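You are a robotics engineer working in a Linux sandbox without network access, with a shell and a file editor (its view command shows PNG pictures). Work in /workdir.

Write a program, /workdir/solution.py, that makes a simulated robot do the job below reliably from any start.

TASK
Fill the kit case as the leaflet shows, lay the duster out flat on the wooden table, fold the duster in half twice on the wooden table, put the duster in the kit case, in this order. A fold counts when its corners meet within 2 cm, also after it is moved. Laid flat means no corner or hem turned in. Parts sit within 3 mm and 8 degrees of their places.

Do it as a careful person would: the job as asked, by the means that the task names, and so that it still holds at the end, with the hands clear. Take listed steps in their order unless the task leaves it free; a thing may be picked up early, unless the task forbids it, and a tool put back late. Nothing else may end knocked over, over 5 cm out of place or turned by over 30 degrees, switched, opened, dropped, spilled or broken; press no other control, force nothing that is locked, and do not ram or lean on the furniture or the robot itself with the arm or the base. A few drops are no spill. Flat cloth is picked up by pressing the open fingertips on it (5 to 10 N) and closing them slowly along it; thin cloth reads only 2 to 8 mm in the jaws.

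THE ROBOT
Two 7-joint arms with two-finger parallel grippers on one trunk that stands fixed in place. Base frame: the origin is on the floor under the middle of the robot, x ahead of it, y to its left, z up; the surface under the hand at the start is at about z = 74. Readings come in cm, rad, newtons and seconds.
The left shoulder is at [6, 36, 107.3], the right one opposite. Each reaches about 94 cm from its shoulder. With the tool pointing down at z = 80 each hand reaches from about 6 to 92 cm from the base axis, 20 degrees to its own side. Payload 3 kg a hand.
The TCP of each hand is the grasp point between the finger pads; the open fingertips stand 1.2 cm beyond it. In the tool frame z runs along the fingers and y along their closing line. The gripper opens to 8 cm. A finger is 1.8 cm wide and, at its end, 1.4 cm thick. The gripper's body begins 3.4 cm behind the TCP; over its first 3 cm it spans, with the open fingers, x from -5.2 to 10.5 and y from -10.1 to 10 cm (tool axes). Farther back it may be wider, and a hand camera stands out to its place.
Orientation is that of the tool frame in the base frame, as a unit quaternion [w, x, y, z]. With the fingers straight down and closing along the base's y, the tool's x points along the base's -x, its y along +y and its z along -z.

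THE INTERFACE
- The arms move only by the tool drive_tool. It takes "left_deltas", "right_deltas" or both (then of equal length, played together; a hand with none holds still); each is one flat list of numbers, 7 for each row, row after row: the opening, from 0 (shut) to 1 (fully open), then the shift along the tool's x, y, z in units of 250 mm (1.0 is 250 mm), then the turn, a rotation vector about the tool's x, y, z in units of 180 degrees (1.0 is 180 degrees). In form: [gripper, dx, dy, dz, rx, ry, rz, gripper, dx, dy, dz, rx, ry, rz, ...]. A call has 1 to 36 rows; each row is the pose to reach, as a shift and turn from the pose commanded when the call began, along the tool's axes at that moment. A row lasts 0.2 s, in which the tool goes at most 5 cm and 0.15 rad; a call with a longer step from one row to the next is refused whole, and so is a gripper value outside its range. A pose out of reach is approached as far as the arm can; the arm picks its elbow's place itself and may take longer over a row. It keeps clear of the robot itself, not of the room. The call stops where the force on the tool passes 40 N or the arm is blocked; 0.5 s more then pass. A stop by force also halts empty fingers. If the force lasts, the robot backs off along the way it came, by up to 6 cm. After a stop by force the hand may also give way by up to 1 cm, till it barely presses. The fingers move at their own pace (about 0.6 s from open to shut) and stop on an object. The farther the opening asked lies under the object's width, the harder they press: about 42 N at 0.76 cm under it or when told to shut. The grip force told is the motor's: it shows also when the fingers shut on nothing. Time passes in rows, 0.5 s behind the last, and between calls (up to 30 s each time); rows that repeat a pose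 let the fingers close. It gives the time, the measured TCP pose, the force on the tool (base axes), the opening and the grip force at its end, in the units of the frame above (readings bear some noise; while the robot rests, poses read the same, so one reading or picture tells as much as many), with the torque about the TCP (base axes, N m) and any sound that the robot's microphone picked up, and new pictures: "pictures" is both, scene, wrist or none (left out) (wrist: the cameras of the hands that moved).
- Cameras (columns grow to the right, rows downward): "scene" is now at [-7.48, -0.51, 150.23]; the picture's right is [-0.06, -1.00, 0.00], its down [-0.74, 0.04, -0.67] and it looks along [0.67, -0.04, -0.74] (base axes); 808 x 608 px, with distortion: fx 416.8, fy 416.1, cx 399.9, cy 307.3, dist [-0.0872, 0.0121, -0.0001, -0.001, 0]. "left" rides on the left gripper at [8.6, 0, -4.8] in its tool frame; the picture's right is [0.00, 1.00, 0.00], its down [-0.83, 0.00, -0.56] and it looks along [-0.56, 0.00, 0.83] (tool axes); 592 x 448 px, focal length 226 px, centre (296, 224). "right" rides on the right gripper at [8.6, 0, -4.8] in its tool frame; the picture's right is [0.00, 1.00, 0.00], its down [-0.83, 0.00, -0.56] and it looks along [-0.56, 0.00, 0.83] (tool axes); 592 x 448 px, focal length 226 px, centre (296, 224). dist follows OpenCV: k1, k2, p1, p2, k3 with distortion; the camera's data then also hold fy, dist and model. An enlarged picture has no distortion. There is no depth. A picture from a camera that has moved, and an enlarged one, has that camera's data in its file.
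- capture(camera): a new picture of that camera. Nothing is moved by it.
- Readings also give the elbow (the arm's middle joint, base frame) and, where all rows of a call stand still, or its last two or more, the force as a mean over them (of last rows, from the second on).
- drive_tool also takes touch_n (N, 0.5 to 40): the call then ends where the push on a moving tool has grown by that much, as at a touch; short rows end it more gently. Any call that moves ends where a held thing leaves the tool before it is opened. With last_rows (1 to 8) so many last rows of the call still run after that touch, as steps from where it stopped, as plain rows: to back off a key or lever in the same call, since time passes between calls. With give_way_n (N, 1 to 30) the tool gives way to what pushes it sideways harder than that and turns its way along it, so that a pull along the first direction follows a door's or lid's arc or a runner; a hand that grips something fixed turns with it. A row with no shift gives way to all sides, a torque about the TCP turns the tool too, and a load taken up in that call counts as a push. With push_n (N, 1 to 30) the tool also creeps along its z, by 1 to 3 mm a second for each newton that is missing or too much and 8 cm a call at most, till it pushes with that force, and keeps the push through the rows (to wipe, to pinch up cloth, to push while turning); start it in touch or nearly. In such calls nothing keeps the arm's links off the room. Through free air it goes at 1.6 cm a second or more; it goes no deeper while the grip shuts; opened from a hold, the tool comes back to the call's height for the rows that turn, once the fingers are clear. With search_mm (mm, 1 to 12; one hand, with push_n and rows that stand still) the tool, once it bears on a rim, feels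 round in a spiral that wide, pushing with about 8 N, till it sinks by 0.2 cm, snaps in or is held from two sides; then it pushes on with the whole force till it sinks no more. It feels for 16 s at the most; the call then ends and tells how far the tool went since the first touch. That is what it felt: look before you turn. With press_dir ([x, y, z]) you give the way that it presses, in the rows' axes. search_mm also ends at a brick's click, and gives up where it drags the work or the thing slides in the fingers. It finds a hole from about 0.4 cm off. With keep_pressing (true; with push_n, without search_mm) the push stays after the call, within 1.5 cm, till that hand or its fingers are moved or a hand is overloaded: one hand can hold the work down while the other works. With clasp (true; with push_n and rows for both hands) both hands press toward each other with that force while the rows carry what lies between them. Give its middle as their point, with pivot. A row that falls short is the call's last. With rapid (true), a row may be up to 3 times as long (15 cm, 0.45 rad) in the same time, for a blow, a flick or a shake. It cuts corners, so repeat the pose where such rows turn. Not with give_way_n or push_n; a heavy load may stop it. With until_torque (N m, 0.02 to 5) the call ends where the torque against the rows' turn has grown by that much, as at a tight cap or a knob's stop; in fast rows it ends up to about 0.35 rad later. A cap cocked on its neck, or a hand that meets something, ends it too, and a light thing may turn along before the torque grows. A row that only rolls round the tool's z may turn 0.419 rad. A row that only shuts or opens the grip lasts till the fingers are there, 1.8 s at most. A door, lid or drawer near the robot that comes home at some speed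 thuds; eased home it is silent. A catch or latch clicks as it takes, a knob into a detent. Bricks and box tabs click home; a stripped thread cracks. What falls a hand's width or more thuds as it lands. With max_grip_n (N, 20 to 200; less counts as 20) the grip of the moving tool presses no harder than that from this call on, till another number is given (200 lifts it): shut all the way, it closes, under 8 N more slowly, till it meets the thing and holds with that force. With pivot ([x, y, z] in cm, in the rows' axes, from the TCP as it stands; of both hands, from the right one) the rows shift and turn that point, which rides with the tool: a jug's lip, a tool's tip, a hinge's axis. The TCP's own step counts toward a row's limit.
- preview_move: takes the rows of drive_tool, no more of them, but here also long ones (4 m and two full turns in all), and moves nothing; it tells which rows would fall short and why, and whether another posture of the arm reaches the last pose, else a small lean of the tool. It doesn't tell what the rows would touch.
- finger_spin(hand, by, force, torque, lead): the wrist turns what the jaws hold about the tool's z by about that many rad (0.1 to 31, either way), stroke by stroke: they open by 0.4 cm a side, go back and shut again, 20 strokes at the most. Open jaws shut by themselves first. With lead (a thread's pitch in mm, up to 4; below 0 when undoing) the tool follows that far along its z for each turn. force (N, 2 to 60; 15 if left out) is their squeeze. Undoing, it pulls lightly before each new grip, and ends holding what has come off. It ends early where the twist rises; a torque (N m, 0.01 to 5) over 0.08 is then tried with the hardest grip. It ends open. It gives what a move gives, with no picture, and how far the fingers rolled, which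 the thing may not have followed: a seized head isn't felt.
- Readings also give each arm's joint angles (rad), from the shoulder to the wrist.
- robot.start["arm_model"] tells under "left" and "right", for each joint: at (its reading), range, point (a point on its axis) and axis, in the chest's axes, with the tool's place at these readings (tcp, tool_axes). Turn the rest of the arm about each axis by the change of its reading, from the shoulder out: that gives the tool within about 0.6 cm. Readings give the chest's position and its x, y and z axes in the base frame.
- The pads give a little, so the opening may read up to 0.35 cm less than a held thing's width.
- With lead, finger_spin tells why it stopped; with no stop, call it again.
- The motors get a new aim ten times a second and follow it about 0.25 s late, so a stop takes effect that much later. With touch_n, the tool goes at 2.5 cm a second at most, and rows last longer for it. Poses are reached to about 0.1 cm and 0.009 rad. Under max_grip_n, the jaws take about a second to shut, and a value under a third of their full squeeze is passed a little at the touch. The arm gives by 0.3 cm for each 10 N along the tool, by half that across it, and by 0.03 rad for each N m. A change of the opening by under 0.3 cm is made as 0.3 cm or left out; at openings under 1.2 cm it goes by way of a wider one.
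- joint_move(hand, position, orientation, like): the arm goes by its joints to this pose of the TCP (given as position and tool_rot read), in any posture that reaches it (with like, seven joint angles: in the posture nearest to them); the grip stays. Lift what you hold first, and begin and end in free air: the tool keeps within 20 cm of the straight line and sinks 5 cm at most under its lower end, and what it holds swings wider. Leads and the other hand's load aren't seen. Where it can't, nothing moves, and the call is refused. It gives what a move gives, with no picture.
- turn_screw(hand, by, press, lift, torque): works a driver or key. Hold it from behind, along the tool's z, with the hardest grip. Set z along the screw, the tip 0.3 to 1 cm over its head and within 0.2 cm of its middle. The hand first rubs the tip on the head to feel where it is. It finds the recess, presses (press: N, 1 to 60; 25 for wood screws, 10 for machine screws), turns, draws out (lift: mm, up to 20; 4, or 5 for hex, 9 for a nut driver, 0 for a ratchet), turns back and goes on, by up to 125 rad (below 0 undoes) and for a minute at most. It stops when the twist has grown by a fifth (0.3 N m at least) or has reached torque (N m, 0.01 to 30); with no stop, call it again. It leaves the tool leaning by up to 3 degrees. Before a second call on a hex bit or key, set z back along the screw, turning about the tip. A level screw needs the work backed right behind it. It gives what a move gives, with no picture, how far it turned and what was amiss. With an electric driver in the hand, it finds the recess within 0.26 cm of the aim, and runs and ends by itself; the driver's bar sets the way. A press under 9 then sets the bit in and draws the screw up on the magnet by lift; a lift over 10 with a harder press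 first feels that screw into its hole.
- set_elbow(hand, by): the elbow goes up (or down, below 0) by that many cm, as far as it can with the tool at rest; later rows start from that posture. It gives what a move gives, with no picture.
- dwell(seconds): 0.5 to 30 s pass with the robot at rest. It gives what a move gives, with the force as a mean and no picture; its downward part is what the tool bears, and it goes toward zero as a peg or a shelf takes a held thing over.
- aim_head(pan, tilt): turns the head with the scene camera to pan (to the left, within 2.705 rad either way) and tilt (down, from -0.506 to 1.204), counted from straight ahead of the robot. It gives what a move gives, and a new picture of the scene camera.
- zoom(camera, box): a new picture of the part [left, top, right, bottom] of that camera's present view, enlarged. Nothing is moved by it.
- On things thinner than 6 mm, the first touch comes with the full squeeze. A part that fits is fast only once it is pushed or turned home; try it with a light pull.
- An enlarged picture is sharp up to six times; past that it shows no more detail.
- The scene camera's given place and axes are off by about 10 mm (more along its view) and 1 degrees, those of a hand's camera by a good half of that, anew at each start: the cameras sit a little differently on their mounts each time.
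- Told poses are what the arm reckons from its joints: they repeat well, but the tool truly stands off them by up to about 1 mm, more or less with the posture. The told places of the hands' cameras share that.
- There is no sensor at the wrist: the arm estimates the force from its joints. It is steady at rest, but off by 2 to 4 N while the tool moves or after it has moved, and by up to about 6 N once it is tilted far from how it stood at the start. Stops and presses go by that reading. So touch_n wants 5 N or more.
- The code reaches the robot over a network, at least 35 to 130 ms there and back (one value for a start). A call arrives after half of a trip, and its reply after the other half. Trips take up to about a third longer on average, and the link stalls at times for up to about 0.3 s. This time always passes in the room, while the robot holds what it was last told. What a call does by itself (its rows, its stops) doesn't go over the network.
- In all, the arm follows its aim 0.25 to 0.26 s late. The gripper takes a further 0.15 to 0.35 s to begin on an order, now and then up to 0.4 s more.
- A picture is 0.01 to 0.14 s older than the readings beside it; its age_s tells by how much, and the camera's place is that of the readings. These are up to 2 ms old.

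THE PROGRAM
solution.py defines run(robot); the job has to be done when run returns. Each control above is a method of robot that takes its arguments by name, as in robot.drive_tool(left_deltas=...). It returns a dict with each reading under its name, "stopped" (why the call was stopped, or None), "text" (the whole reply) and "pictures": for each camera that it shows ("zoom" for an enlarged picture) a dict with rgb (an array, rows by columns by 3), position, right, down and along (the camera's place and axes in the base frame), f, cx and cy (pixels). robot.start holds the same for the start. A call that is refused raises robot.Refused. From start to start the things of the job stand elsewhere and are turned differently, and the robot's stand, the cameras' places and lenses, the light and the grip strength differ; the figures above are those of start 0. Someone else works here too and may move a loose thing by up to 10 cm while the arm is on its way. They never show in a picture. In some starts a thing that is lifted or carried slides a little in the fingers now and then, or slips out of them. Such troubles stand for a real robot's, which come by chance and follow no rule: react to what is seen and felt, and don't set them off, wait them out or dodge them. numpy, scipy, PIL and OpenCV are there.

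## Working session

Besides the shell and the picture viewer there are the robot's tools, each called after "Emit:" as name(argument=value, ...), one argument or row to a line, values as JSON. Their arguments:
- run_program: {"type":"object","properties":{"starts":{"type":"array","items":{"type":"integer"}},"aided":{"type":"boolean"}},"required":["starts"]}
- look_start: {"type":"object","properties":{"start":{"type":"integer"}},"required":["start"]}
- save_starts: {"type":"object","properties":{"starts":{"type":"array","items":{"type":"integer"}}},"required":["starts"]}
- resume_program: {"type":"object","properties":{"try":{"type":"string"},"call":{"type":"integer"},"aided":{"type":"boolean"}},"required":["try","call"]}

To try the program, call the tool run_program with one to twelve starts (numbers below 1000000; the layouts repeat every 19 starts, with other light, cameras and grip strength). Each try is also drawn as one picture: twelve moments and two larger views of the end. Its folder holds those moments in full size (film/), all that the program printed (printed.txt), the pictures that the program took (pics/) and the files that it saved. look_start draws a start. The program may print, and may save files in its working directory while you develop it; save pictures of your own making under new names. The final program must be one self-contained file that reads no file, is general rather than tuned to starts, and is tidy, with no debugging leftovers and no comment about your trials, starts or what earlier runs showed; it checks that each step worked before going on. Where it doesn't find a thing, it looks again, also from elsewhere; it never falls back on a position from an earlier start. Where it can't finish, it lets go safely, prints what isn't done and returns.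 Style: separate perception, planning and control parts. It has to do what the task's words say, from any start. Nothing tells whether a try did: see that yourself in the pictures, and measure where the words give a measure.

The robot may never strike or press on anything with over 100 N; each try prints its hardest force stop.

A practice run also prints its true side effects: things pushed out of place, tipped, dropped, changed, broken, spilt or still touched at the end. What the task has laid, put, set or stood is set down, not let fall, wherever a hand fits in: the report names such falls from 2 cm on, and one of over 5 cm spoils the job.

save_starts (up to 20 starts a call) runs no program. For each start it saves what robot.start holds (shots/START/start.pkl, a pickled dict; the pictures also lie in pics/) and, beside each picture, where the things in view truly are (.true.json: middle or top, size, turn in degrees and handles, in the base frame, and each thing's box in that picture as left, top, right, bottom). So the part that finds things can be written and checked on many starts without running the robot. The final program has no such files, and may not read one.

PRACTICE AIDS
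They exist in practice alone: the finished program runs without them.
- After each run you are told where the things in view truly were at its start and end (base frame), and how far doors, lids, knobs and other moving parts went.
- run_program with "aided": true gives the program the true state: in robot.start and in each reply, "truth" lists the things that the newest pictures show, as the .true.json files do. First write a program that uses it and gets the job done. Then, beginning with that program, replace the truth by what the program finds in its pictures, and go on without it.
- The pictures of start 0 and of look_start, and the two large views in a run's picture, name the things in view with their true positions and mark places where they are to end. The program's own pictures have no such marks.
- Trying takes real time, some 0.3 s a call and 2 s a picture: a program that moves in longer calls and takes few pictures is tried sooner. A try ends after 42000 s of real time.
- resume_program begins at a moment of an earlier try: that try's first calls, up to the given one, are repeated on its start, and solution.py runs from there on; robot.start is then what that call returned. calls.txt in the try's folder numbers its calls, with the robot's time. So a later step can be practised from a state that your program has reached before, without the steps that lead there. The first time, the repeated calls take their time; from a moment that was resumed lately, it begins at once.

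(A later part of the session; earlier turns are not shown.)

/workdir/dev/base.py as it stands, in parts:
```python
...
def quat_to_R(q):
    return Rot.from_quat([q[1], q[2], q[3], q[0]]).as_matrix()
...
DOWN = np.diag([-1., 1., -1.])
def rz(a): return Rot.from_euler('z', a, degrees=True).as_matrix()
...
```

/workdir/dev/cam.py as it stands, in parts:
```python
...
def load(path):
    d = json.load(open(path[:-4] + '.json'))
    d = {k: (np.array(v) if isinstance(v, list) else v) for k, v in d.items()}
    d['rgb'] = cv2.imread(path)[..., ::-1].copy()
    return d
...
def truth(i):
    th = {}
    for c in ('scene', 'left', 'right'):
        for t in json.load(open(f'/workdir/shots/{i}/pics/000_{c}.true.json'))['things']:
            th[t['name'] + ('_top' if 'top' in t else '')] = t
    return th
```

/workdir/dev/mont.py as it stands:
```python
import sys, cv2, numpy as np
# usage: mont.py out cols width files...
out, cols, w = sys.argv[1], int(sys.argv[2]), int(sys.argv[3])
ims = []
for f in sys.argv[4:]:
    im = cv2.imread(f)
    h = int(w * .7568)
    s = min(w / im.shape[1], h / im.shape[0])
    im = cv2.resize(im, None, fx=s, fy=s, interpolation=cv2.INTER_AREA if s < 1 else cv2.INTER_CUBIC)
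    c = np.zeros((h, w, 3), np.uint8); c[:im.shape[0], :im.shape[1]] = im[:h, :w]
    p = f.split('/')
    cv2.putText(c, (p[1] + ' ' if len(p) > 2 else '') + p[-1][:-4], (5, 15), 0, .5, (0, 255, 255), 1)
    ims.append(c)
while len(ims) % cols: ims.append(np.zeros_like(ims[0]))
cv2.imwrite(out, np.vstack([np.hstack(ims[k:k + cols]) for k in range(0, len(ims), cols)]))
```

Emit:
run_program(
  starts=[0,1,3,4],
  aided=true,
)

```text
start 0: the program ran to its end; ended at 40 s after 18 calls; force stops 0; side effects: none; picture: runs/004_start0/film.png
truly, at the start (base frame, cm): contact fluid bottle middle [50.6, -56.9, 78.3], turned -3.0 degrees; swab tube middle [69.2, -50.6, 78.3], turned 2.0 degrees; polish tin middle [42.2, -56.1, 76.8], turned 97.0 degrees; dust brush middle [64.4, -53.1, 77.8], turned -86.0 degrees; cleaning cartridge middle [83.7, -44.5, 77.3], turned -151.0 degrees; duster middle [63.3, 26.4, 76.1], its own corners [[58.1, 19.7, 74.2], [51.3, 28.1, 74.8], [67.1, 22.5, 79.4], [64.8, 20.5, 74.1]], 21% lying open; wooden table top [70.0, -6.5, 74.0], turned 90.0 degrees; kit case top [50.7, -34.0, 74.4], turned 90.0 degrees; leaflet middle [87.5, -15.6, 87.3], turned -93.0 degrees; kit case middle [55.0, -34.0, 76.0], turned -90.0 degrees
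truly, at the end (base frame, cm): contact fluid bottle middle [50.6, -56.9, 78.3], turned -3.0 degrees; swab tube middle [69.2, -50.6, 78.3], turned 2.0 degrees; polish tin middle [42.2, -56.1, 76.8], turned 97.0 degrees; dust brush middle [64.4, -53.1, 77.8], turned -86.0 degrees; cleaning cartridge middle [83.7, -44.5, 77.3], turned -151.0 degrees; duster middle [56.8, 23.6, 75.1], its own corners [[55.6, 13.9, 74.2], [53.7, 42.3, 76.5], [51.1, 23.1, 74.2], [52.0, 4.5, 74.1]], 40% lying open; wooden table top [70.0, -6.5, 74.0], turned 90.0 degrees; kit case top [50.7, -34.0, 74.4], turned 90.0 degrees; kit case middle [55.0, -34.0, 76.0], turned -90.0 degrees
start ([[58.1, 19.7, 74.2], [51.3, 28.1, 74.8], [67.1, 22.5, 79.4], [64.8, 20.5, 74.1]], 0.21, 80.1)
pressed t=7.7 left pos=[52.82, 27.92, 75.75] F=[-1.9, -1.8, 2.0] w=4.0
shut t=15.7 left pos=[52.84, 27.89, 75.21] F=[-1.4, -1.2, 4.7] w=0.29
hung ([[53.3, 26.4, 95.8], [53.1, 28.4, 125.2], [56.5, 36.2, 97.4], [52.8, 30.2, 83.6]], 0.12, 126.4)
t=19.7 left pos=[54.81, 28.52, 124.9] F=[-0.9, -1.4, -1.1] w=0.29
turned ([[57.2, 27.7, 95.7], [54.2, 27.1, 125.2], [48.9, 30.4, 97.4], [55.3, 27.6, 83.6]], 0.12, 126.4)
turned ([[53.5, 28.0, 95.8], [54.0, 29.9, 125.5], [61.0, 32.2, 97.6], [55.1, 29.1, 83.9]], 0.12, 126.6)
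laid ([[55.6, 13.9, 74.2], [53.7, 42.3, 76.5], [51.1, 23.1, 74.2], [52.0, 4.5, 74.1]], 0.4, 77.7)
148.2894492149353

start 1: the program ran to its end; ended at 39 s after 18 calls; force stops 0; side effects: none; picture: runs/004_start1/film.png
truly, at the start (base frame, cm): contact fluid bottle middle [61.5, -61.2, 78.3], turned -57.0 degrees; swab tube middle [52.5, -67.8, 78.3], turned -130.0 degrees; polish tin middle [45.0, -66.7, 76.8], turned 165.0 degrees; dust brush middle [52.0, -62.2, 77.8], turned -112.0 degrees; cleaning cartridge middle [63.4, -66.7, 77.3], turned -12.0 degrees; duster middle [62.5, 19.4, 76.2], its own corners [[62.4, 13.8, 74.1], [51.6, 16.0, 74.1], [65.2, 17.0, 79.5], [71.6, 14.5, 74.1]], 21% lying open; wooden table top [70.0, -16.5, 74.0], turned 90.0 degrees; kit case top [50.7, -44.0, 74.4], turned 90.0 degrees
truly, at the end (base frame, cm): contact fluid bottle middle [61.5, -61.2, 78.3], turned -57.0 degrees; swab tube middle [52.5, -67.8, 78.3], turned -130.0 degrees; polish tin middle [45.0, -66.7, 76.8], turned 165.0 degrees; dust brush middle [52.0, -62.2, 77.8], turned -112.0 degrees; cleaning cartridge middle [63.4, -66.7, 77.3], turned -12.0 degrees; duster middle [58.4, 14.5, 75.3], its own corners [[54.5, 4.9, 74.1], [54.0, 33.2, 75.3], [53.8, 9.3, 74.1], [65.0, 3.7, 74.1]], 34% lying open; wooden table top [70.0, -16.5, 74.0], turned 90.0 degrees; kit case top [50.7, -44.0, 74.4], turned 90.0 degrees; kit case middle [55.0, -44.0, 76.0], turned -90.0 degrees
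start ([[62.4, 13.8, 74.1], [51.6, 16.0, 74.1], [65.2, 17.0, 79.5], [71.6, 14.5, 74.1]], 0.21, 79.7)
pressed t=9.7 left pos=[52.96, 16.47, 75.44] F=[-1.3, -0.9, 2.0] w=4.0
shut t=14.6 left pos=[53.0, 16.47, 75.42] F=[-1.4, 0.0, 5.4] w=0.22
hung ([[56.9, 20.4, 96.0], [54.3, 17.3, 122.2], [54.4, 19.3, 95.3], [63.4, 19.6, 82.8]], 0.16, 124.4)
t=19.5 left pos=[55.06, 18.42, 124.8] F=[-1.8, -0.8, -0.3] w=0.22
turned ([[56.0, 21.8, 95.9], [55.6, 17.3, 122.2], [54.6, 19.2, 95.0], [60.0, 25.2, 82.6]], 0.15, 124.6)
turned ([[57.8, 15.2, 95.7], [54.2, 18.9, 122.1], [56.2, 18.3, 94.6], [57.4, 10.8, 82.1]], 0.15, 124.6)
laid ([[54.5, 4.9, 74.1], [54.0, 33.2, 75.3], [53.8, 9.3, 74.1], [65.0, 3.7, 74.1]], 0.34, 77.8)
139.78016257286072

start 3: the program ran to its end; ended at 33 s after 18 calls; force stops 1, the hardest at 40 N; side effects: none; picture: runs/004_start3/film.png
truly, at the start (base frame, cm): contact fluid bottle middle [63.5, -51.5, 78.3], turned -150.0 degrees; swab tube middle [58.4, -43.5, 78.3], turned -45.0 degrees; polish tin middle [91.9, -31.8, 76.8], turned -74.0 degrees; dust brush middle [57.1, -49.9, 77.8], turned -62.0 degrees; cleaning cartridge middle [48.5, -53.0, 77.3], turned 149.0 degrees; duster middle [61.0, 26.1, 76.1], its own corners [[58.7, 19.7, 74.1], [49.6, 27.2, 74.1], [65.3, 23.2, 79.4], [67.6, 18.2, 74.1]], 22% lying open; wooden table top [75.0, -1.5, 74.0], turned 90.0 degrees; kit case top [55.7, -29.0, 74.4], turned 90.0 degrees; kit case middle [60.0, -29.0, 76.0], turned -90.0 degrees
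truly, at the end (base frame, cm): contact fluid bottle middle [63.5, -51.5, 78.3], turned -150.0 degrees; swab tube middle [58.4, -43.5, 78.3], turned -45.0 degrees; polish tin middle [91.9, -31.8, 76.8], turned -74.0 degrees; dust brush middle [57.1, -49.9, 77.8], turned -62.0 degrees; cleaning cartridge middle [48.5, -53.0, 77.3], turned 149.0 degrees; duster middle [62.4, 27.4, 75.0], its own corners [[64.1, 19.6, 74.9], [60.1, 48.5, 74.1], [61.7, 23.2, 74.1], [64.6, 8.3, 74.1]], 47% lying open; wooden table top [75.0, -1.5, 74.0], turned 90.0 degrees; kit case top [55.7, -29.0, 74.4], turned 90.0 degrees; kit case middle [60.0, -29.0, 76.0], turned -90.0 degrees
start ([[58.7, 19.7, 74.1], [49.6, 27.2, 74.1], [65.3, 23.2, 79.4], [67.6, 18.2, 74.1]], 0.22, 80.2)
pressed t=7.2 left pos=[51.07, 27.09, 75.24] F=[1.0, -0.5, -0.1] w=4.0
shut t=9.3 left pos=[51.03, 27.08, 75.23] F=[0.6, -0.1, -0.3] w=1.63
hung ([[63.5, 34.0, 96.5], [58.8, 33.5, 123.7], [60.9, 34.1, 95.9], [66.9, 35.4, 83.2]], 0.14, 126.1)
t=13.3 left pos=[60.07, 33.5, 125.01] F=[1.0, 0.6, 0.0] w=0.25
turned ([[60.5, 36.2, 96.4], [59.3, 32.3, 123.8], [59.7, 33.8, 95.8], [63.5, 40.5, 83.2]], 0.14, 126.1)
turned ([[61.3, 30.4, 96.3], [59.4, 34.5, 123.7], [60.9, 33.3, 95.6], [61.2, 25.9, 83.2]], 0.14, 126.0)
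laid ([[64.1, 19.6, 74.9], [60.1, 48.5, 74.1], [61.7, 23.2, 74.1], [64.6, 8.3, 74.1]], 0.47, 77.5)
117.98606729507446

start 4: the program ran to its end; ended at 34 s after 18 calls; force stops 1, the hardest at 40 N; side effects: none; picture: runs/004_start4/film.png
truly, at the start (base frame, cm): contact fluid bottle middle [46.1, -61.3, 78.3], turned -86.0 degrees; swab tube middle [65.8, -58.1, 78.3], turned 113.0 degrees; polish tin middle [38.8, -61.4, 76.8], turned 128.0 degrees; dust brush middle [46.2, -54.9, 77.8], turned -90.0 degrees; cleaning cartridge middle [74.5, -60.2, 77.3], turned 81.0 degrees; duster middle [58.6, 15.0, 75.9], its own corners [[55.3, 8.7, 74.1], [46.8, 16.4, 74.7], [61.1, 11.7, 78.4], [67.6, 7.0, 74.5]], 22% lying open; wooden table top [65.0, -11.5, 74.0], turned 90.0 degrees; kit case top [45.7, -39.0, 74.4], turned 90.0 degrees; leaflet middle [77.6, -9.7, 87.3], turned -90.0 degrees; kit case middle [50.0, -39.0, 76.0], turned -90.0 degrees
truly, at the end (base frame, cm): contact fluid bottle middle [46.1, -61.3, 78.3], turned -86.0 degrees; swab tube middle [65.8, -58.1, 78.3], turned 113.0 degrees; polish tin middle [38.8, -61.4, 76.8], turned 128.0 degrees; dust brush middle [46.2, -54.9, 77.8], turned -90.0 degrees; cleaning cartridge middle [74.5, -60.2, 77.3], turned 81.0 degrees; duster middle [49.5, 19.1, 75.1], its own corners [[50.8, 8.4, 74.3], [48.3, 39.5, 77.2], [51.2, 12.4, 74.1], [35.5, 3.5, 75.0]], 35% lying open; wooden table top [65.0, -11.5, 74.0], turned 90.0 degrees; kit case top [45.7, -39.0, 74.4], turned 90.0 degrees; kit case middle [50.0, -39.0, 76.0], turned -90.0 degrees
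start ([[55.3, 8.7, 74.1], [46.8, 16.4, 74.7], [61.1, 11.7, 78.4], [67.6, 7.0, 74.5]], 0.22, 79.7)
pressed t=8.3 left pos=[48.29, 16.22, 75.78] F=[0.1, -0.4, 0.0] w=4.0
shut t=10.6 left pos=[48.31, 16.25, 75.24] F=[0.3, -1.9, -1.8] w=2.06
hung ([[56.2, 21.5, 95.6], [48.1, 23.5, 126.4], [48.2, 24.3, 97.4], [50.5, 19.6, 83.3]], 0.11, 126.8)
t=14.6 left pos=[49.93, 23.56, 125.0] F=[-0.9, -2.0, -2.5] w=0.2
turned ([[55.2, 27.2, 95.5], [49.1, 21.8, 126.1], [45.9, 22.4, 97.2], [54.1, 19.6, 83.5]], 0.13, 126.6)
turned ([[47.3, 19.9, 95.3], [49.0, 25.1, 126.1], [55.4, 24.8, 97.2], [48.5, 27.5, 83.5]], 0.13, 126.7)
laid ([[50.8, 8.4, 74.3], [48.3, 39.5, 77.2], [51.2, 12.4, 74.1], [35.5, 3.5, 75.0]], 0.35, 77.8)
137.42499923706055
```

```bash
cd /workdir; ls runs; ls runs/004*/pics | grep png
```

```text
002_start0
003_start0
004_start0
004_start1
004_start3
004_start4
000_left.png
000_right.png
000_scene.png
002_scene.png
005_left.png
006_left.png
008_left.png
009_scene.png
011_scene.png
013_scene.png
019_left.png
021_scene.png
000_left.png
000_right.png
000_scene.png
002_scene.png
005_left.png
007_left.png
008_left.png
010_scene.png
012_scene.png
014_scene.png
020_left.png
022_scene.png
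000_left.png
000_right.png
000_scene.png
002_scene.png
005_left.png
006_left.png
008_left.png
009_scene.png
011_scene.png
013_scene.png
019_left.png
021_scene.png
000_left.png
000_right.png
000_scene.png
002_scene.png
005_left.png
007_left.png
008_left.png
010_scene.png
012_scene.png
014_scene.png
020_left.png
022_scene.png
```

```bash
cd /workdir; cat runs/004_start3/calls.txt | head -8; F=""; for s in 0 1 3 4; do P=runs/004_start$s/pics; L=($(ls $P/*_left.png)); S=($(ls $P/*_scene.png)); F="$F ${L[1]} ${L[2]} ${S[2]} ${L[4]}"; done; python3 dev/mont.py v/a.png 4 480 $F
```

```text
1 2.4 s drive_tool
2 2.5 s capture
3 4.7 s drive_tool
4 5.7 s drive_tool
5 7.2 s drive_tool
6 9.3 s drive_tool
7 13.3 s drive_tool
8 13.4 s capture
```

View /workdir/v/a.png

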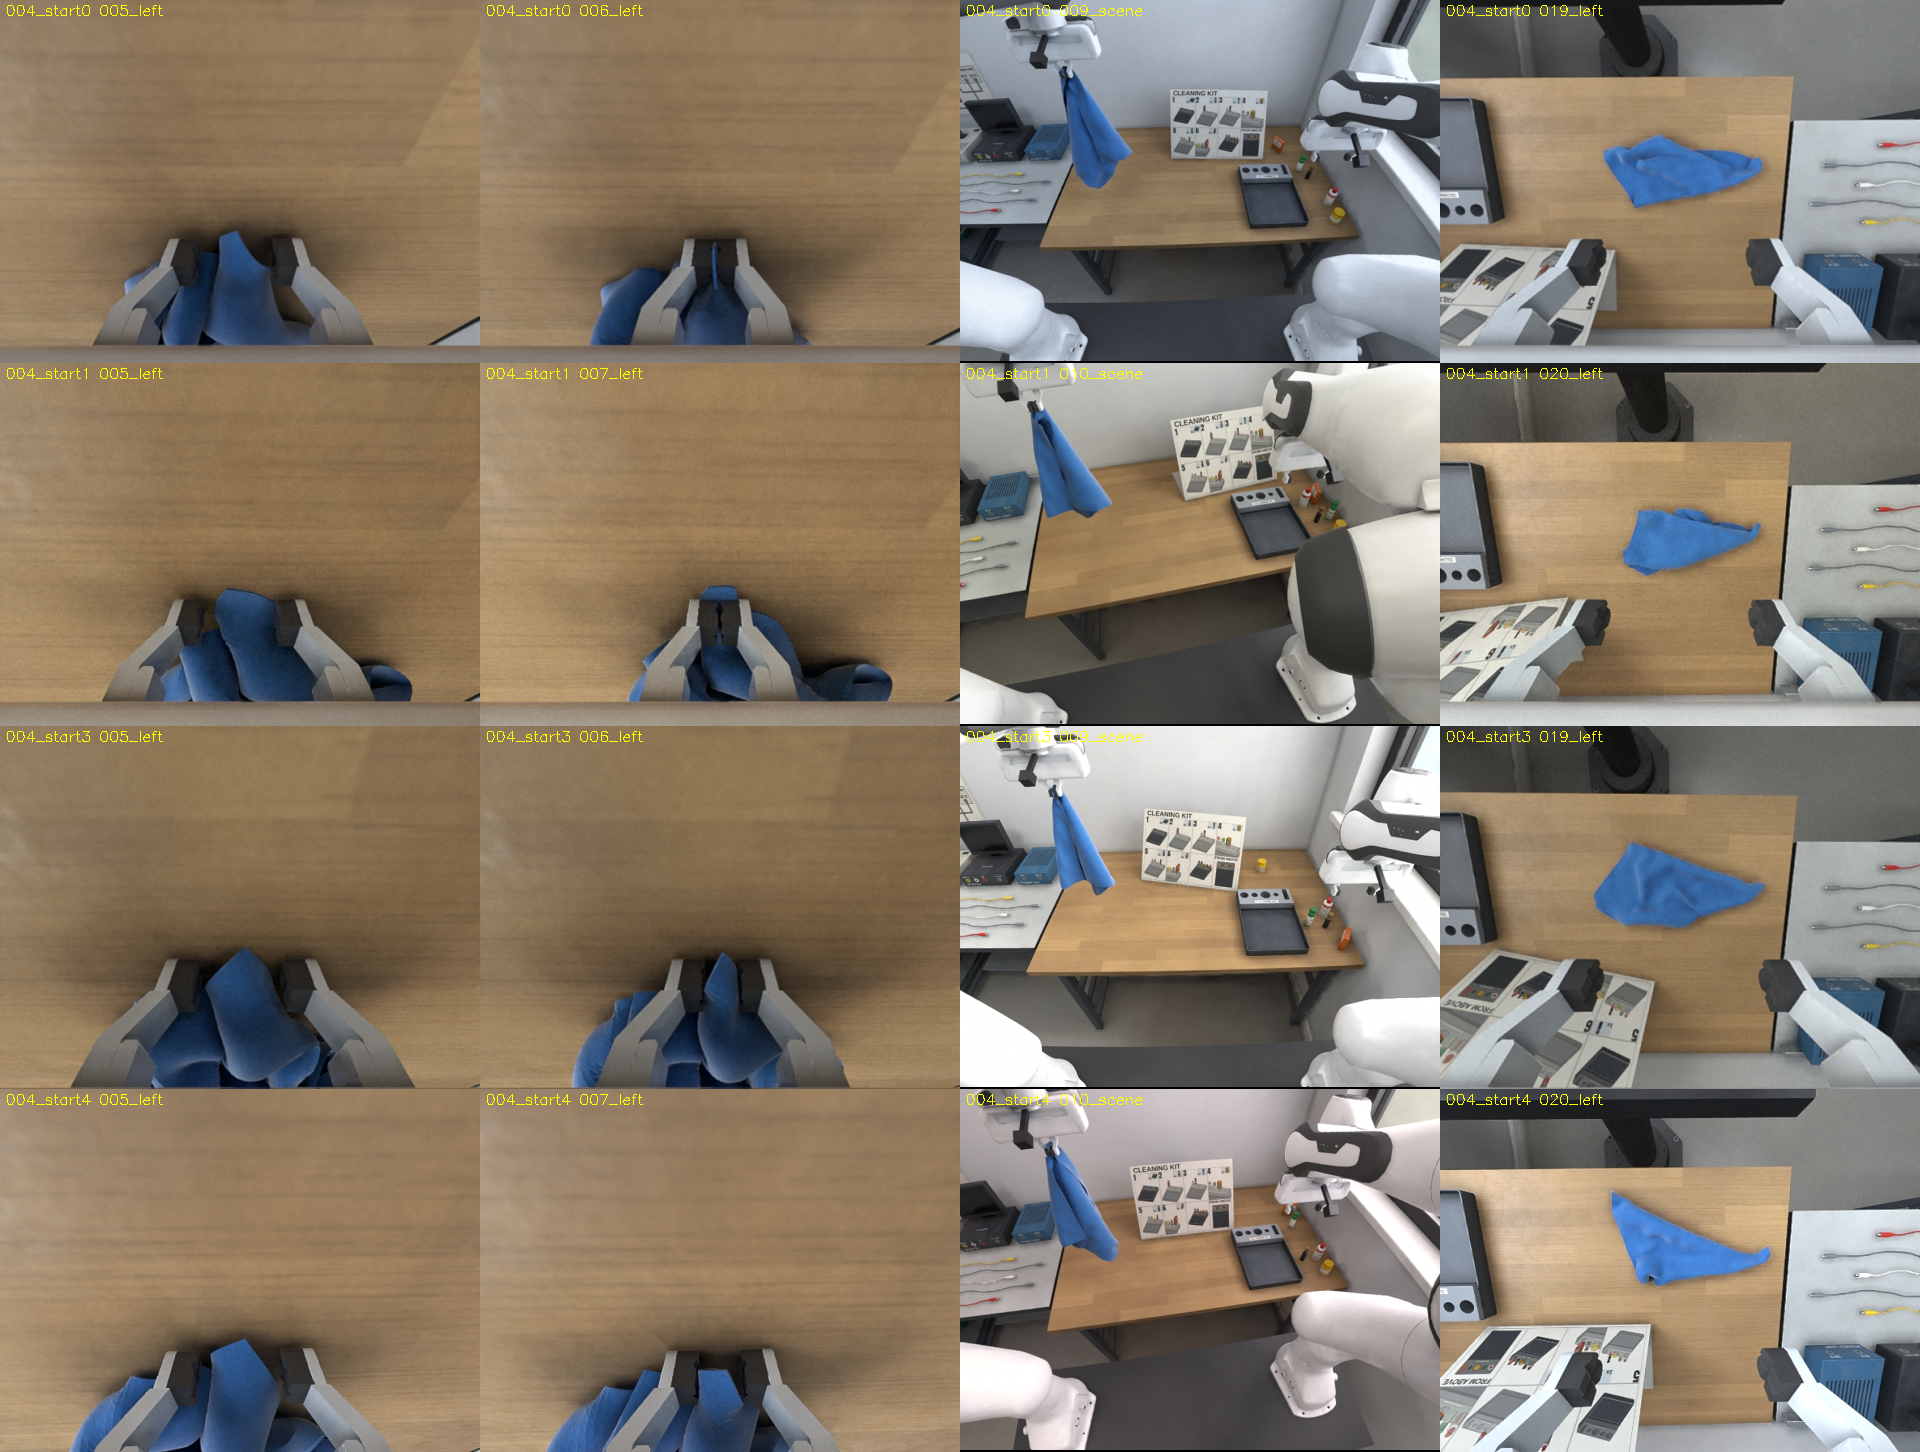

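```bash
cd /workdir; which gcc cc g++ clang; python3 - <<'EOF'
import sys; sys.path.insert(0,'dev')
from cam import *
from base import *
for i in range(19):
    d=pickle.load(open(f'shots/{i}/start.pkl','rb'))
    o=[]
    for h in ('left','right'):
        c=d['pictures'][h]; R=quat_to_R(d[h+'_tool_rot'])
        o.append((c['f'],c['rgb'].shape[:2],'dist' in c,np.round(R.T@(c['position']-d[h+'_position']),1).tolist(),np.round(R.T@c['along'],2).tolist()))
    c=d['pictures']['scene']
    print(i,*o,c['f'],c['position'],'dist' in c)
EOF
```

```text
0 (226.2, (448, 592), False, [8.6, 0.0, -4.7], [-0.56, -0.0, 0.83]) (226.2, (448, 592), False, [8.6, -0.1, -4.8], [-0.56, -0.0, 0.83]) 416.8 [ -7.48  -0.51 150.23] True
1 (226.2, (448, 592), False, [8.5, 0.0, -4.7], [-0.56, -0.0, 0.83]) (226.2, (448, 592), False, [8.6, 0.0, -4.8], [-0.56, 0.0, 0.83]) 466.3 [ -8.2   -1.86 149.52] True
2 (226.2, (448, 592), False, [8.6, -0.0, -4.7], [-0.56, 0.0, 0.83]) (226.2, (448, 592), False, [8.5, 0.0, -4.8], [-0.56, 0.0, 0.83]) 407.9 [ -8.17  -1.57 149.47] True
3 (226.2, (448, 592), False, [8.6, -0.0, -4.7], [-0.56, -0.0, 0.83]) (226.2, (448, 592), False, [8.6, -0.1, -4.8], [-0.56, 0.0, 0.83]) 459.9 [ -7.21  -0.3  150.63] True
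4 (226.2, (448, 592), False, [8.6, 0.0, -4.7], [-0.56, 0.0, 0.83]) (226.2, (448, 592), False, [8.6, 0.0, -4.8], [-0.56, 0.0, 0.83]) 397.7 [ -8.14  -1.39 149.48] True
5 (226.2, (448, 592), False, [8.5, 0.0, -4.7], [-0.56, 0.0, 0.83]) (226.2, (448, 592), False, [8.6, 0.1, -4.8], [-0.56, 0.0, 0.83]) 366.8 [ -8.    -2.25 149.89] True
6 (226.2, (448, 592), False, [8.5, -0.0, -4.7], [-0.56, -0.0, 0.83]) (226.2, (448, 592), False, [8.5, 0.0, -4.8], [-0.56, -0.0, 0.83]) 365.9 [-7.3300e+00  1.2000e-01  1.5042e+02] True
7 (226.2, (448, 592), False, [8.6, 0.0, -4.7], [-0.56, -0.0, 0.83]) (226.2, (448, 592), False, [8.6, 0.0, -4.8], [-0.56, -0.0, 0.83]) 453.2 [ -7.41  -0.8  150.36] True
8 (226.2, (448, 592), False, [8.5, -0.0, -4.7], [-0.56, 0.0, 0.83]) (226.2, (448, 592), False, [8.5, -0.0, -4.8], [-0.56, 0.0, 0.83]) 399.9 [ -7.79  -0.27 149.79] True
9 (226.2, (448, 592), False, [8.6, 0.0, -4.7], [-0.56, -0.0, 0.83]) (226.2, (448, 592), False, [8.6, 0.1, -4.8], [-0.56, -0.0, 0.83]) 371.2 [ -7.33  -0.41 150.44] True
10 (226.2, (448, 592), False, [8.5, -0.0, -4.7], [-0.56, -0.0, 0.83]) (226.2, (448, 592), False, [8.6, 0.0, -4.8], [-0.56, -0.0, 0.83]) 379.1 [ -7.42  -1.06 148.55] True
11 (226.2, (448, 592), False, [8.6, -0.0, -4.7], [-0.56, -0.0, 0.83]) (226.2, (448, 592), False, [8.5, -0.0, -4.8], [-0.56, -0.0, 0.83]) 471.0 [ -7.86  -1.24 149.79] True
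12 (226.2, (448, 592), False, [8.6, 0.0, -4.7], [-0.56, 0.0, 0.83]) (226.2, (448, 592), False, [8.6, 0.0, -4.8], [-0.56, -0.0, 0.83]) 475.3 [ -8.12  -1.38 149.5 ] True
13 (226.2, (448, 592), False, [8.5, 0.0, -4.7], [-0.56, 0.0, 0.83]) (226.2, (448, 592), False, [8.6, 0.0, -4.8], [-0.56, 0.0, 0.83]) 365.7 [ -8.63  -2.78 149.32] True
14 (226.2, (448, 592), False, [8.6, -0.0, -4.7], [-0.56, -0.0, 0.83]) (226.2, (448, 592), False, [8.6, -0.1, -4.8], [-0.56, -0.0, 0.83]) 417.0 [ -7.53  -0.34 150.15] True
15 (226.2, (448, 592), False, [8.5, 0.0, -4.7], [-0.56, -0.0, 0.83]) (226.2, (448, 592), False, [8.6, 0.0, -4.8], [-0.56, -0.0, 0.83]) 438.9 [ -8.22  -0.89 149.3 ] True
16 (226.2, (448, 592), False, [8.5, 0.0, -4.7], [-0.56, 0.0, 0.83]) (226.2, (448, 592), False, [8.5, 0.0, -4.8], [-0.56, 0.0, 0.82]) 424.9 [ -7.36  -0.17 150.39] True
17 (226.2, (448, 592), False, [8.6, -0.0, -4.7], [-0.56, -0.0, 0.83]) (226.2, (448, 592), False, [8.5, 0.0, -4.8], [-0.56, -0.0, 0.83]) 378.2 [ -8.28  -2.12 149.5 ] True
18 (226.2, (448, 592), False, [8.6, 0.0, -4.7], [-0.56, 0.0, 0.83]) (226.2, (448, 592), False, [8.6, 0.0, -4.8], [-0.56, 0.0, 0.83]) 474.5 [ -7.61  -0.21 150.02] Truewhich: no gcc in (/usr/local/sbin:/usr/local/bin:/usr/sbin:/usr/bin:/sbin:/bin)
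which: no cc in (/usr/local/sbin:/usr/local/bin:/usr/sbin:/usr/bin:/sbin:/bin)
which: no g++ in (/usr/local/sbin:/usr/local/bin:/usr/sbin:/usr/bin:/sbin:/bin)
which: no clang in (/usr/local/sbin:/usr/local/bin:/usr/sbin:/usr/bin:/sbin:/bin)
```

```bash
cd /workdir; mkdir -p src; cat > src/a_geometry.py <<'EOF'
"""Fill the cleaning kit, lay the duster flat, fold it twice and put it in the case.

Lengths are in cm, angles in degrees, and places in the robot's base frame.
The file has four parts: geometry, perception, planning and control.
"""
import itertools

import cv2
import numpy as np
from scipy import ndimage, optimize
from scipy.spatial.transform import Rotation

# =====================================================================================
# Geometry
# =====================================================================================

TABLE_Z = 74.0
FINGERTIP = 1.2                      # the fingertips' reach beyond the TCP
HANDS = ("left", "right")
SIDE = {"left": 1.0, "right": -1.0}
UP = np.array([0.0, 0.0, 1.0])


def unit(v):
    v = np.asarray(v, float)
    return v / max(np.linalg.norm(v), 1e-9)


def dist(a, b):
    return float(np.linalg.norm(np.asarray(a, float) - np.asarray(b, float)))


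def at(point, z):
    """The point with the same x and y at height z."""
    return np.array([point[0], point[1], z], float)


def bearing(v):
    return float(np.degrees(np.arctan2(v[1], v[0])))


def heading(angle):
    return np.array([np.cos(np.radians(angle)), np.sin(np.radians(angle))])


def perp(v):
    return np.array([-v[1], v[0]], float)


def wrap(angle, period=360.0):
    return (angle + period / 2) % period - period / 2


def about(axis, angle):
    return Rotation.from_rotvec(unit(axis) * np.radians(angle)).as_matrix()


def tool_axes(yaw=0.0, pitch=0.0, roll=0.0):
    """Fingers down, the hand's camera looking toward the bearing `yaw`.

    A positive pitch swings the fingertips toward the camera's side, so that the camera
    rises and looks down more steeply; roll leans the hand along its closing line.
    """
    return (about(UP, yaw) @ about([0, 1, 0], pitch) @ about([1, 0, 0], roll)
            @ np.diag([-1.0, 1.0, -1.0]))


def turn_between(a, b):
    return Rotation.from_matrix(a.T @ b).as_rotvec()


class Pose:
    """Place and axes of a tool."""

    def __init__(self, position, axes):
        self.position = np.array(position, float)
        self.axes = np.array(axes, float)

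    @staticmethod
    def read(reply, hand):
        w, x, y, z = reply[hand + "_tool_rot"]
        return Pose(reply[hand + "_position"], Rotation.from_quat([x, y, z, w]).as_matrix())

    def shifted(self, shift):
        return Pose(self.position + shift, self.axes)

    def raised_to(self, z):
        return Pose(at(self.position, z), self.axes)

    def toward(self, other, share):
        turn = Rotation.from_rotvec(turn_between(self.axes, other.axes) * share)
        return Pose(self.position + (other.position - self.position) * share,
                    self.axes @ turn.as_matrix())
EOF
cat > dev/x_cloth.py <<'EOF'
import pickle
LOG = open('log.txt', 'a')
def log(*a):
    print(*a, file=LOG); LOG.flush()
np.set_printoptions(precision=2, suppress=True, linewidth=200)

class Arms:
    def __init__(self, robot):
        self.robot = robot
        self.state = dict(robot.start)
        self.grip = {h: (1.0 if self.state[h + '_gripper_width'] > 7.5 else 0. if self.state[h + '_gripper_width'] < 1 else self.state[h + '_gripper_width'] / 8) for h in HANDS}
    def pose(self, h): return Pose.read(self.state, h)
    def width(self, h): return self.state[h + '_gripper_width']
    def force(self, h): return np.array(self.state[h + '_ft_force'])
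    def send(self, rows, **opt):
        args = {}
        for h, rr in rows.items():
            now = self.pose(h)
            args[h + '_deltas'] = [float(v) for p, g in rr for v in (g, *(now.axes.T @ (p.position - now.position) / 25), *(turn_between(now.axes, p.axes) / np.pi))]
            self.grip[h] = rr[-1][1]
        rep = self.robot.drive_tool(**args, **opt)
        self.state.update(rep)
        if rep['stopped']: log('   STOP', rep['time'], rep['stopped'])
        return rep
    def follow(self, paths, step=4.0, grip=None, **opt):
        paths = {h: (p if isinstance(p, list) else [p]) for h, p in paths.items()}
        g = {h: self.grip[h] if grip is None else grip for h in paths}
        rows = {h: [] for h in paths}
        last = {h: self.pose(h) for h in paths}
        for k in range(len(next(iter(paths.values())))):
            n = 1
            for h in paths:
                n = max(n, dist(last[h].position, paths[h][k].position) / step, np.linalg.norm(turn_between(last[h].axes, paths[h][k].axes)) / .135)
            n = int(np.ceil(n))
            for h in paths:
                rows[h] += [(last[h].toward(paths[h][k], (i + 1) / n), g[h]) for i in range(n)]
                last[h] = paths[h][k]
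        N = len(next(iter(rows.values())))
        pics = opt.pop('pictures', 'none')
        for a in range(0, N, 36):
            rep = self.send({h: r[a:a + 36] for h, r in rows.items()}, pictures=pics if a + 36 >= N else 'none', **opt)
            if rep['stopped']: break
        return rep
    def jaws(self, hands, to, rows=1, **opt):
        return self.send({h: [(self.pose(h), float(g)) for g in np.linspace(self.grip[h], to, rows + 1)[1:]] for h in hands}, **opt)
    def brief(self, hands):
        return f"t={self.state['time']} " + ' | '.join(f"{h} {self.pose(h).position} F={self.force(h)} w={self.width(h)}" for h in hands)

def thing(rep, name):
    for t in rep.get('truth', []):
        if t['name'] == name: return t

def project(c, P):
    P = np.asarray(P, float) - c['position']; z = np.maximum(P @ c['along'], 1e-3)
    return np.stack([c['f'] * (P @ c['right']) / z + c['cx'], c['f'] * (P @ c['down']) / z + c['cy']], -1)
RES = .125
class Top:
    def __init__(s, c, x0, x1, y0, y1):
        s.x1, s.y1 = x1, y1
        X, Y = np.meshgrid(np.arange(x1, x0, -RES), np.arange(y1, y0, -RES), indexing='ij')
        uv = project(c, np.stack([X, Y, np.full_like(X, 74.2)], -1)).astype(np.float32) - .5
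        s.rgb = cv2.remap(np.ascontiguousarray(c['rgb']), uv[..., 0], uv[..., 1], cv2.INTER_CUBIC)
        f = cv2.GaussianBlur(s.rgb.astype(np.float32), (0, 0), 1)
        blue = (f[..., 2] - f[..., 0]) / (f[..., 2] + f[..., 0] + 20)
        lab, n = ndimage.label(blue > .1)
        k = np.argmax(ndimage.sum(blue > .35, lab, range(1, n + 1))) + 1
        s.mask = ndimage.binary_fill_holes(lab == k).astype(np.uint8)
        con = max(cv2.findContours(s.mask, cv2.RETR_EXTERNAL, cv2.CHAIN_APPROX_NONE)[0], key=len)
        s.outline = s.xy(con[:, 0])
        s.poly = s.xy(cv2.approxPolyDP(con, .6 / RES, True)[:, 0])
        s.area = s.mask.sum() * RES ** 2
        s.centre = s.xy(np.argwhere(s.mask)[:, ::-1]).mean(0)
    def xy(s, uv): return np.stack([s.x1 - uv[..., 1] * RES, s.y1 - uv[..., 0] * RES], -1)
    def px(s, p): return (int((s.y1 - p[1]) / RES), int((s.x1 - p[0]) / RES))
    def inward(s, p, r=4):
        P = s.xy(np.argwhere(s.mask)[:, ::-1]); return unit(P[np.linalg.norm(P - p, axis=1) < r].mean(0) - p)

class Job:
    def __init__(s, robot):
        s.robot = robot; s.a = Arms(robot); s.n = 0
        s.tx, s.ty = (thing(robot.start, 'wooden table') or thing(robot.capture(camera='scene'), 'wooden table'))['top'][:2]
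        s.yc = max(s.ty + 10, 3)
    def park(s, h): return Pose((35, SIDE[h] * 42, 108), tool_axes(0))
    def look(s, tag, y=None):
        a = s.a
        y = s.yc + 5 if y is None else y
        a.follow({h: a.pose(h).raised_to(max(a.pose(h).position[2], 88)) for h in HANDS})
        rep = a.follow({'left': Pose((s.tx - 20, y, 116), tool_axes(0, 20)), 'right': s.park('right')}, grip=1., pictures='wrist')
        top = Top(rep['pictures']['left'], s.tx - 40, s.tx + 12, s.ty - 15, s.ty + 55.5)
        t = thing(rep, 'duster'); s.truth = t
        log(tag, 'call t', rep['time'], 'area', round(top.area), t and (t['own_corners'], t['lies_open'], t['top_z']))
        top.im = top.rgb[..., ::-1].copy()
        for p in top.poly: cv2.circle(top.im, top.px(p), 2, (0, 255, 255), -1)
        if t:
            for k, p in enumerate(t['own_corners']):
                cv2.circle(top.im, top.px(p), 4, (0, 0, 255), 1); cv2.putText(top.im, str(k), top.px(p), 0, .5, (0, 0, 255), 1)
        s.n += 1; top.name = f'top_{s.n:02d}_{tag}.png'
        cv2.imwrite(top.name, top.im)
        return top
    def mark(s, top, *pts):
        for p in pts: cv2.drawMarker(top.im, top.px(p), (0, 255, 0), cv2.MARKER_TILTED_CROSS, 10, 1)
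        cv2.imwrite(top.name, top.im)
    def pinch(s, poses, op=.5, push=6, rows=10, pics='none'):
        a = s.a; H = list(poses)
        a.follow({h: [poses[h].raised_to(max(90, a.pose(h).position[2] - 15)), poses[h].raised_to(83)] for h in H}, grip=op)
        a.follow({h: poses[h].raised_to(76.2) for h in H}, step=2)
        a.jaws(H, op, 4, push_n=push, pictures=pics)
        log('  pressed', a.brief(H))
        rep = a.jaws(H, 0, rows, push_n=push, pictures=pics)
        log('  shut', a.brief(H))
        if rep['stopped']:
            a.jaws(H, 0, 2); log('  shut again', a.brief(H))
    def yaw_for(s, h, closing):
        # tool yaw whose closing line has this bearing
        c = -SIDE[h] * 30
        return c + wrap(closing - 90 - c, 180)
    def hang_and_lay(s, top, p):
        a = s.a
        inw = top.inward(p); g = p + inw * 1.8; s.mark(top, g)
        h = 'left' if g[1] > -5 else 'right'
        if h == 'right': a.follow({'left': s.park('left')})
        s.pinch({h: Pose(at(g, 75), tool_axes(s.yaw_for(h, bearing(inw) + 90)))})
        x = s.tx - 18; sg = SIDE[h]; y0 = s.yc - sg * 20 + 4; ax = tool_axes(0)
        a.follow({h: [a.pose(h).raised_to(90), Pose((x, y0, 123), ax)]}, step=3, pictures='scene')
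        log('  hung', a.brief([h]))
        a.follow({h: [Pose((x, y0 + sg * 2, 116), ax), Pose((x, y0 + sg * 22, 92), ax), Pose((x, y0 + sg * 43, 76.5), ax)]}, step=2.5)
        a.jaws([h], .5)
    def spread_and_lay(s, top, p, q, known=None):
        a = s.a
        if p[1] < q[1]: p, q = q, p
        G = {}
        for h, c in zip(HANDS, (p, q)):
            inw = top.inward(c); g = c + inw * 1.8; s.mark(top, g)
            G[h] = Pose(at(g, 75), tool_axes(s.yaw_for(h, bearing(inw) + 90)))
        s.pinch(G, pics='wrist')
        d = dist(G['left'].position, G['right'].position)
        ax = {h: tool_axes(-SIDE[h] * 0) for h in HANDS}
        def both(x, z, d): return {h: Pose((x, s.yc + SIDE[h] * d / 2, z), ax[h]) for h in HANDS}
        def path(*w): return {h: [k[h] for k in w] for h in HANDS}
        d = max(d - 2, 23)
        a.follow(path({h: G[h].raised_to(90) for h in HANDS}, both(s.tx - 14, 110, d)), step=3)
        log('  up', a.brief(HANDS))
        a.follow(both(s.tx - 14, 110, 44), step=.5, touch_n=6, pictures='scene')
        d = dist(a.pose('left').position, a.pose('right').position)
        log('  taut', d, a.brief(HANDS))
        d -= .7
        a.follow(path(both(s.tx - 2, 109, d), both(s.tx - 3, 104, d), both(s.tx - 17, 88, d), both(s.tx - 31, 76.2, d)), step=2)
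        a.jaws(HANDS, .4)
        return d

def corner_list(top):
    P = top.poly; n = len(P); out = []
    sgn = np.sign(np.sum(P[:, 0] * np.roll(P[:, 1], -1) - P[:, 1] * np.roll(P[:, 0], -1)))
    for i in range(n):
        u, v = P[i - 1] - P[i], P[(i + 1) % n] - P[i]
        ang = np.degrees(np.arctan2(sgn * (v[0] * u[1] - v[1] * u[0]), u @ v)) % 360
        out.append((P[i], ang, np.linalg.norm(u), np.linalg.norm(v)))
    return out
EOF
cat > dev/e4.py <<'EOF'
def run(robot):
    j = Job(robot); a = j.a
    top = j.look('start', j.ty + 30)
    p = top.outline[np.argmin(top.outline[:, 0])]
    j.hang_and_lay(top, p)
    top = j.look('kite')
    A = top.outline[np.argmax(top.outline[:, 1])]
    r = np.linalg.norm(top.outline - A, axis=1); C = top.outline[np.argmax(r)]
    ax = unit(C - A); side = np.abs((top.outline - A) @ perp(ax))
    Q = top.outline[np.argmax(np.where(r > min(33, r.max() - 3), side, -1))]
    log('A', A, 'C', C, 'Q', Q, r.max())
    j.spread_and_lay(top, A, Q)
    for k in range(2):
        top = j.look(f'lay{k}')
        cs = corner_list(top)
        log([(c[0].round(1).tolist(), round(c[1]), round(c[2], 1), round(c[3], 1)) for c in cs if c[1] < 150])
        T = np.array(j.truth['own_corners'])[:, :2]
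        best = None
        for i in range(4):
            p, q = T[i], T[(i + 1) % 4]
            ex = max(np.linalg.norm(top.outline - v, axis=1).min() for v in (p, q))
            sc = dist(p, q) - 5 * ex - .08 * abs(wrap(bearing(q - p) - 90, 180))
            if best is None or sc > best[0]: best = (sc, p, q)
        log('pair', best)
        j.spread_and_lay(top, best[1], best[2])
    j.look('end')
EOF
cat src/a_geometry.py dev/x_cloth.py dev/e4.py > solution.py
```

```text
(no output)
```

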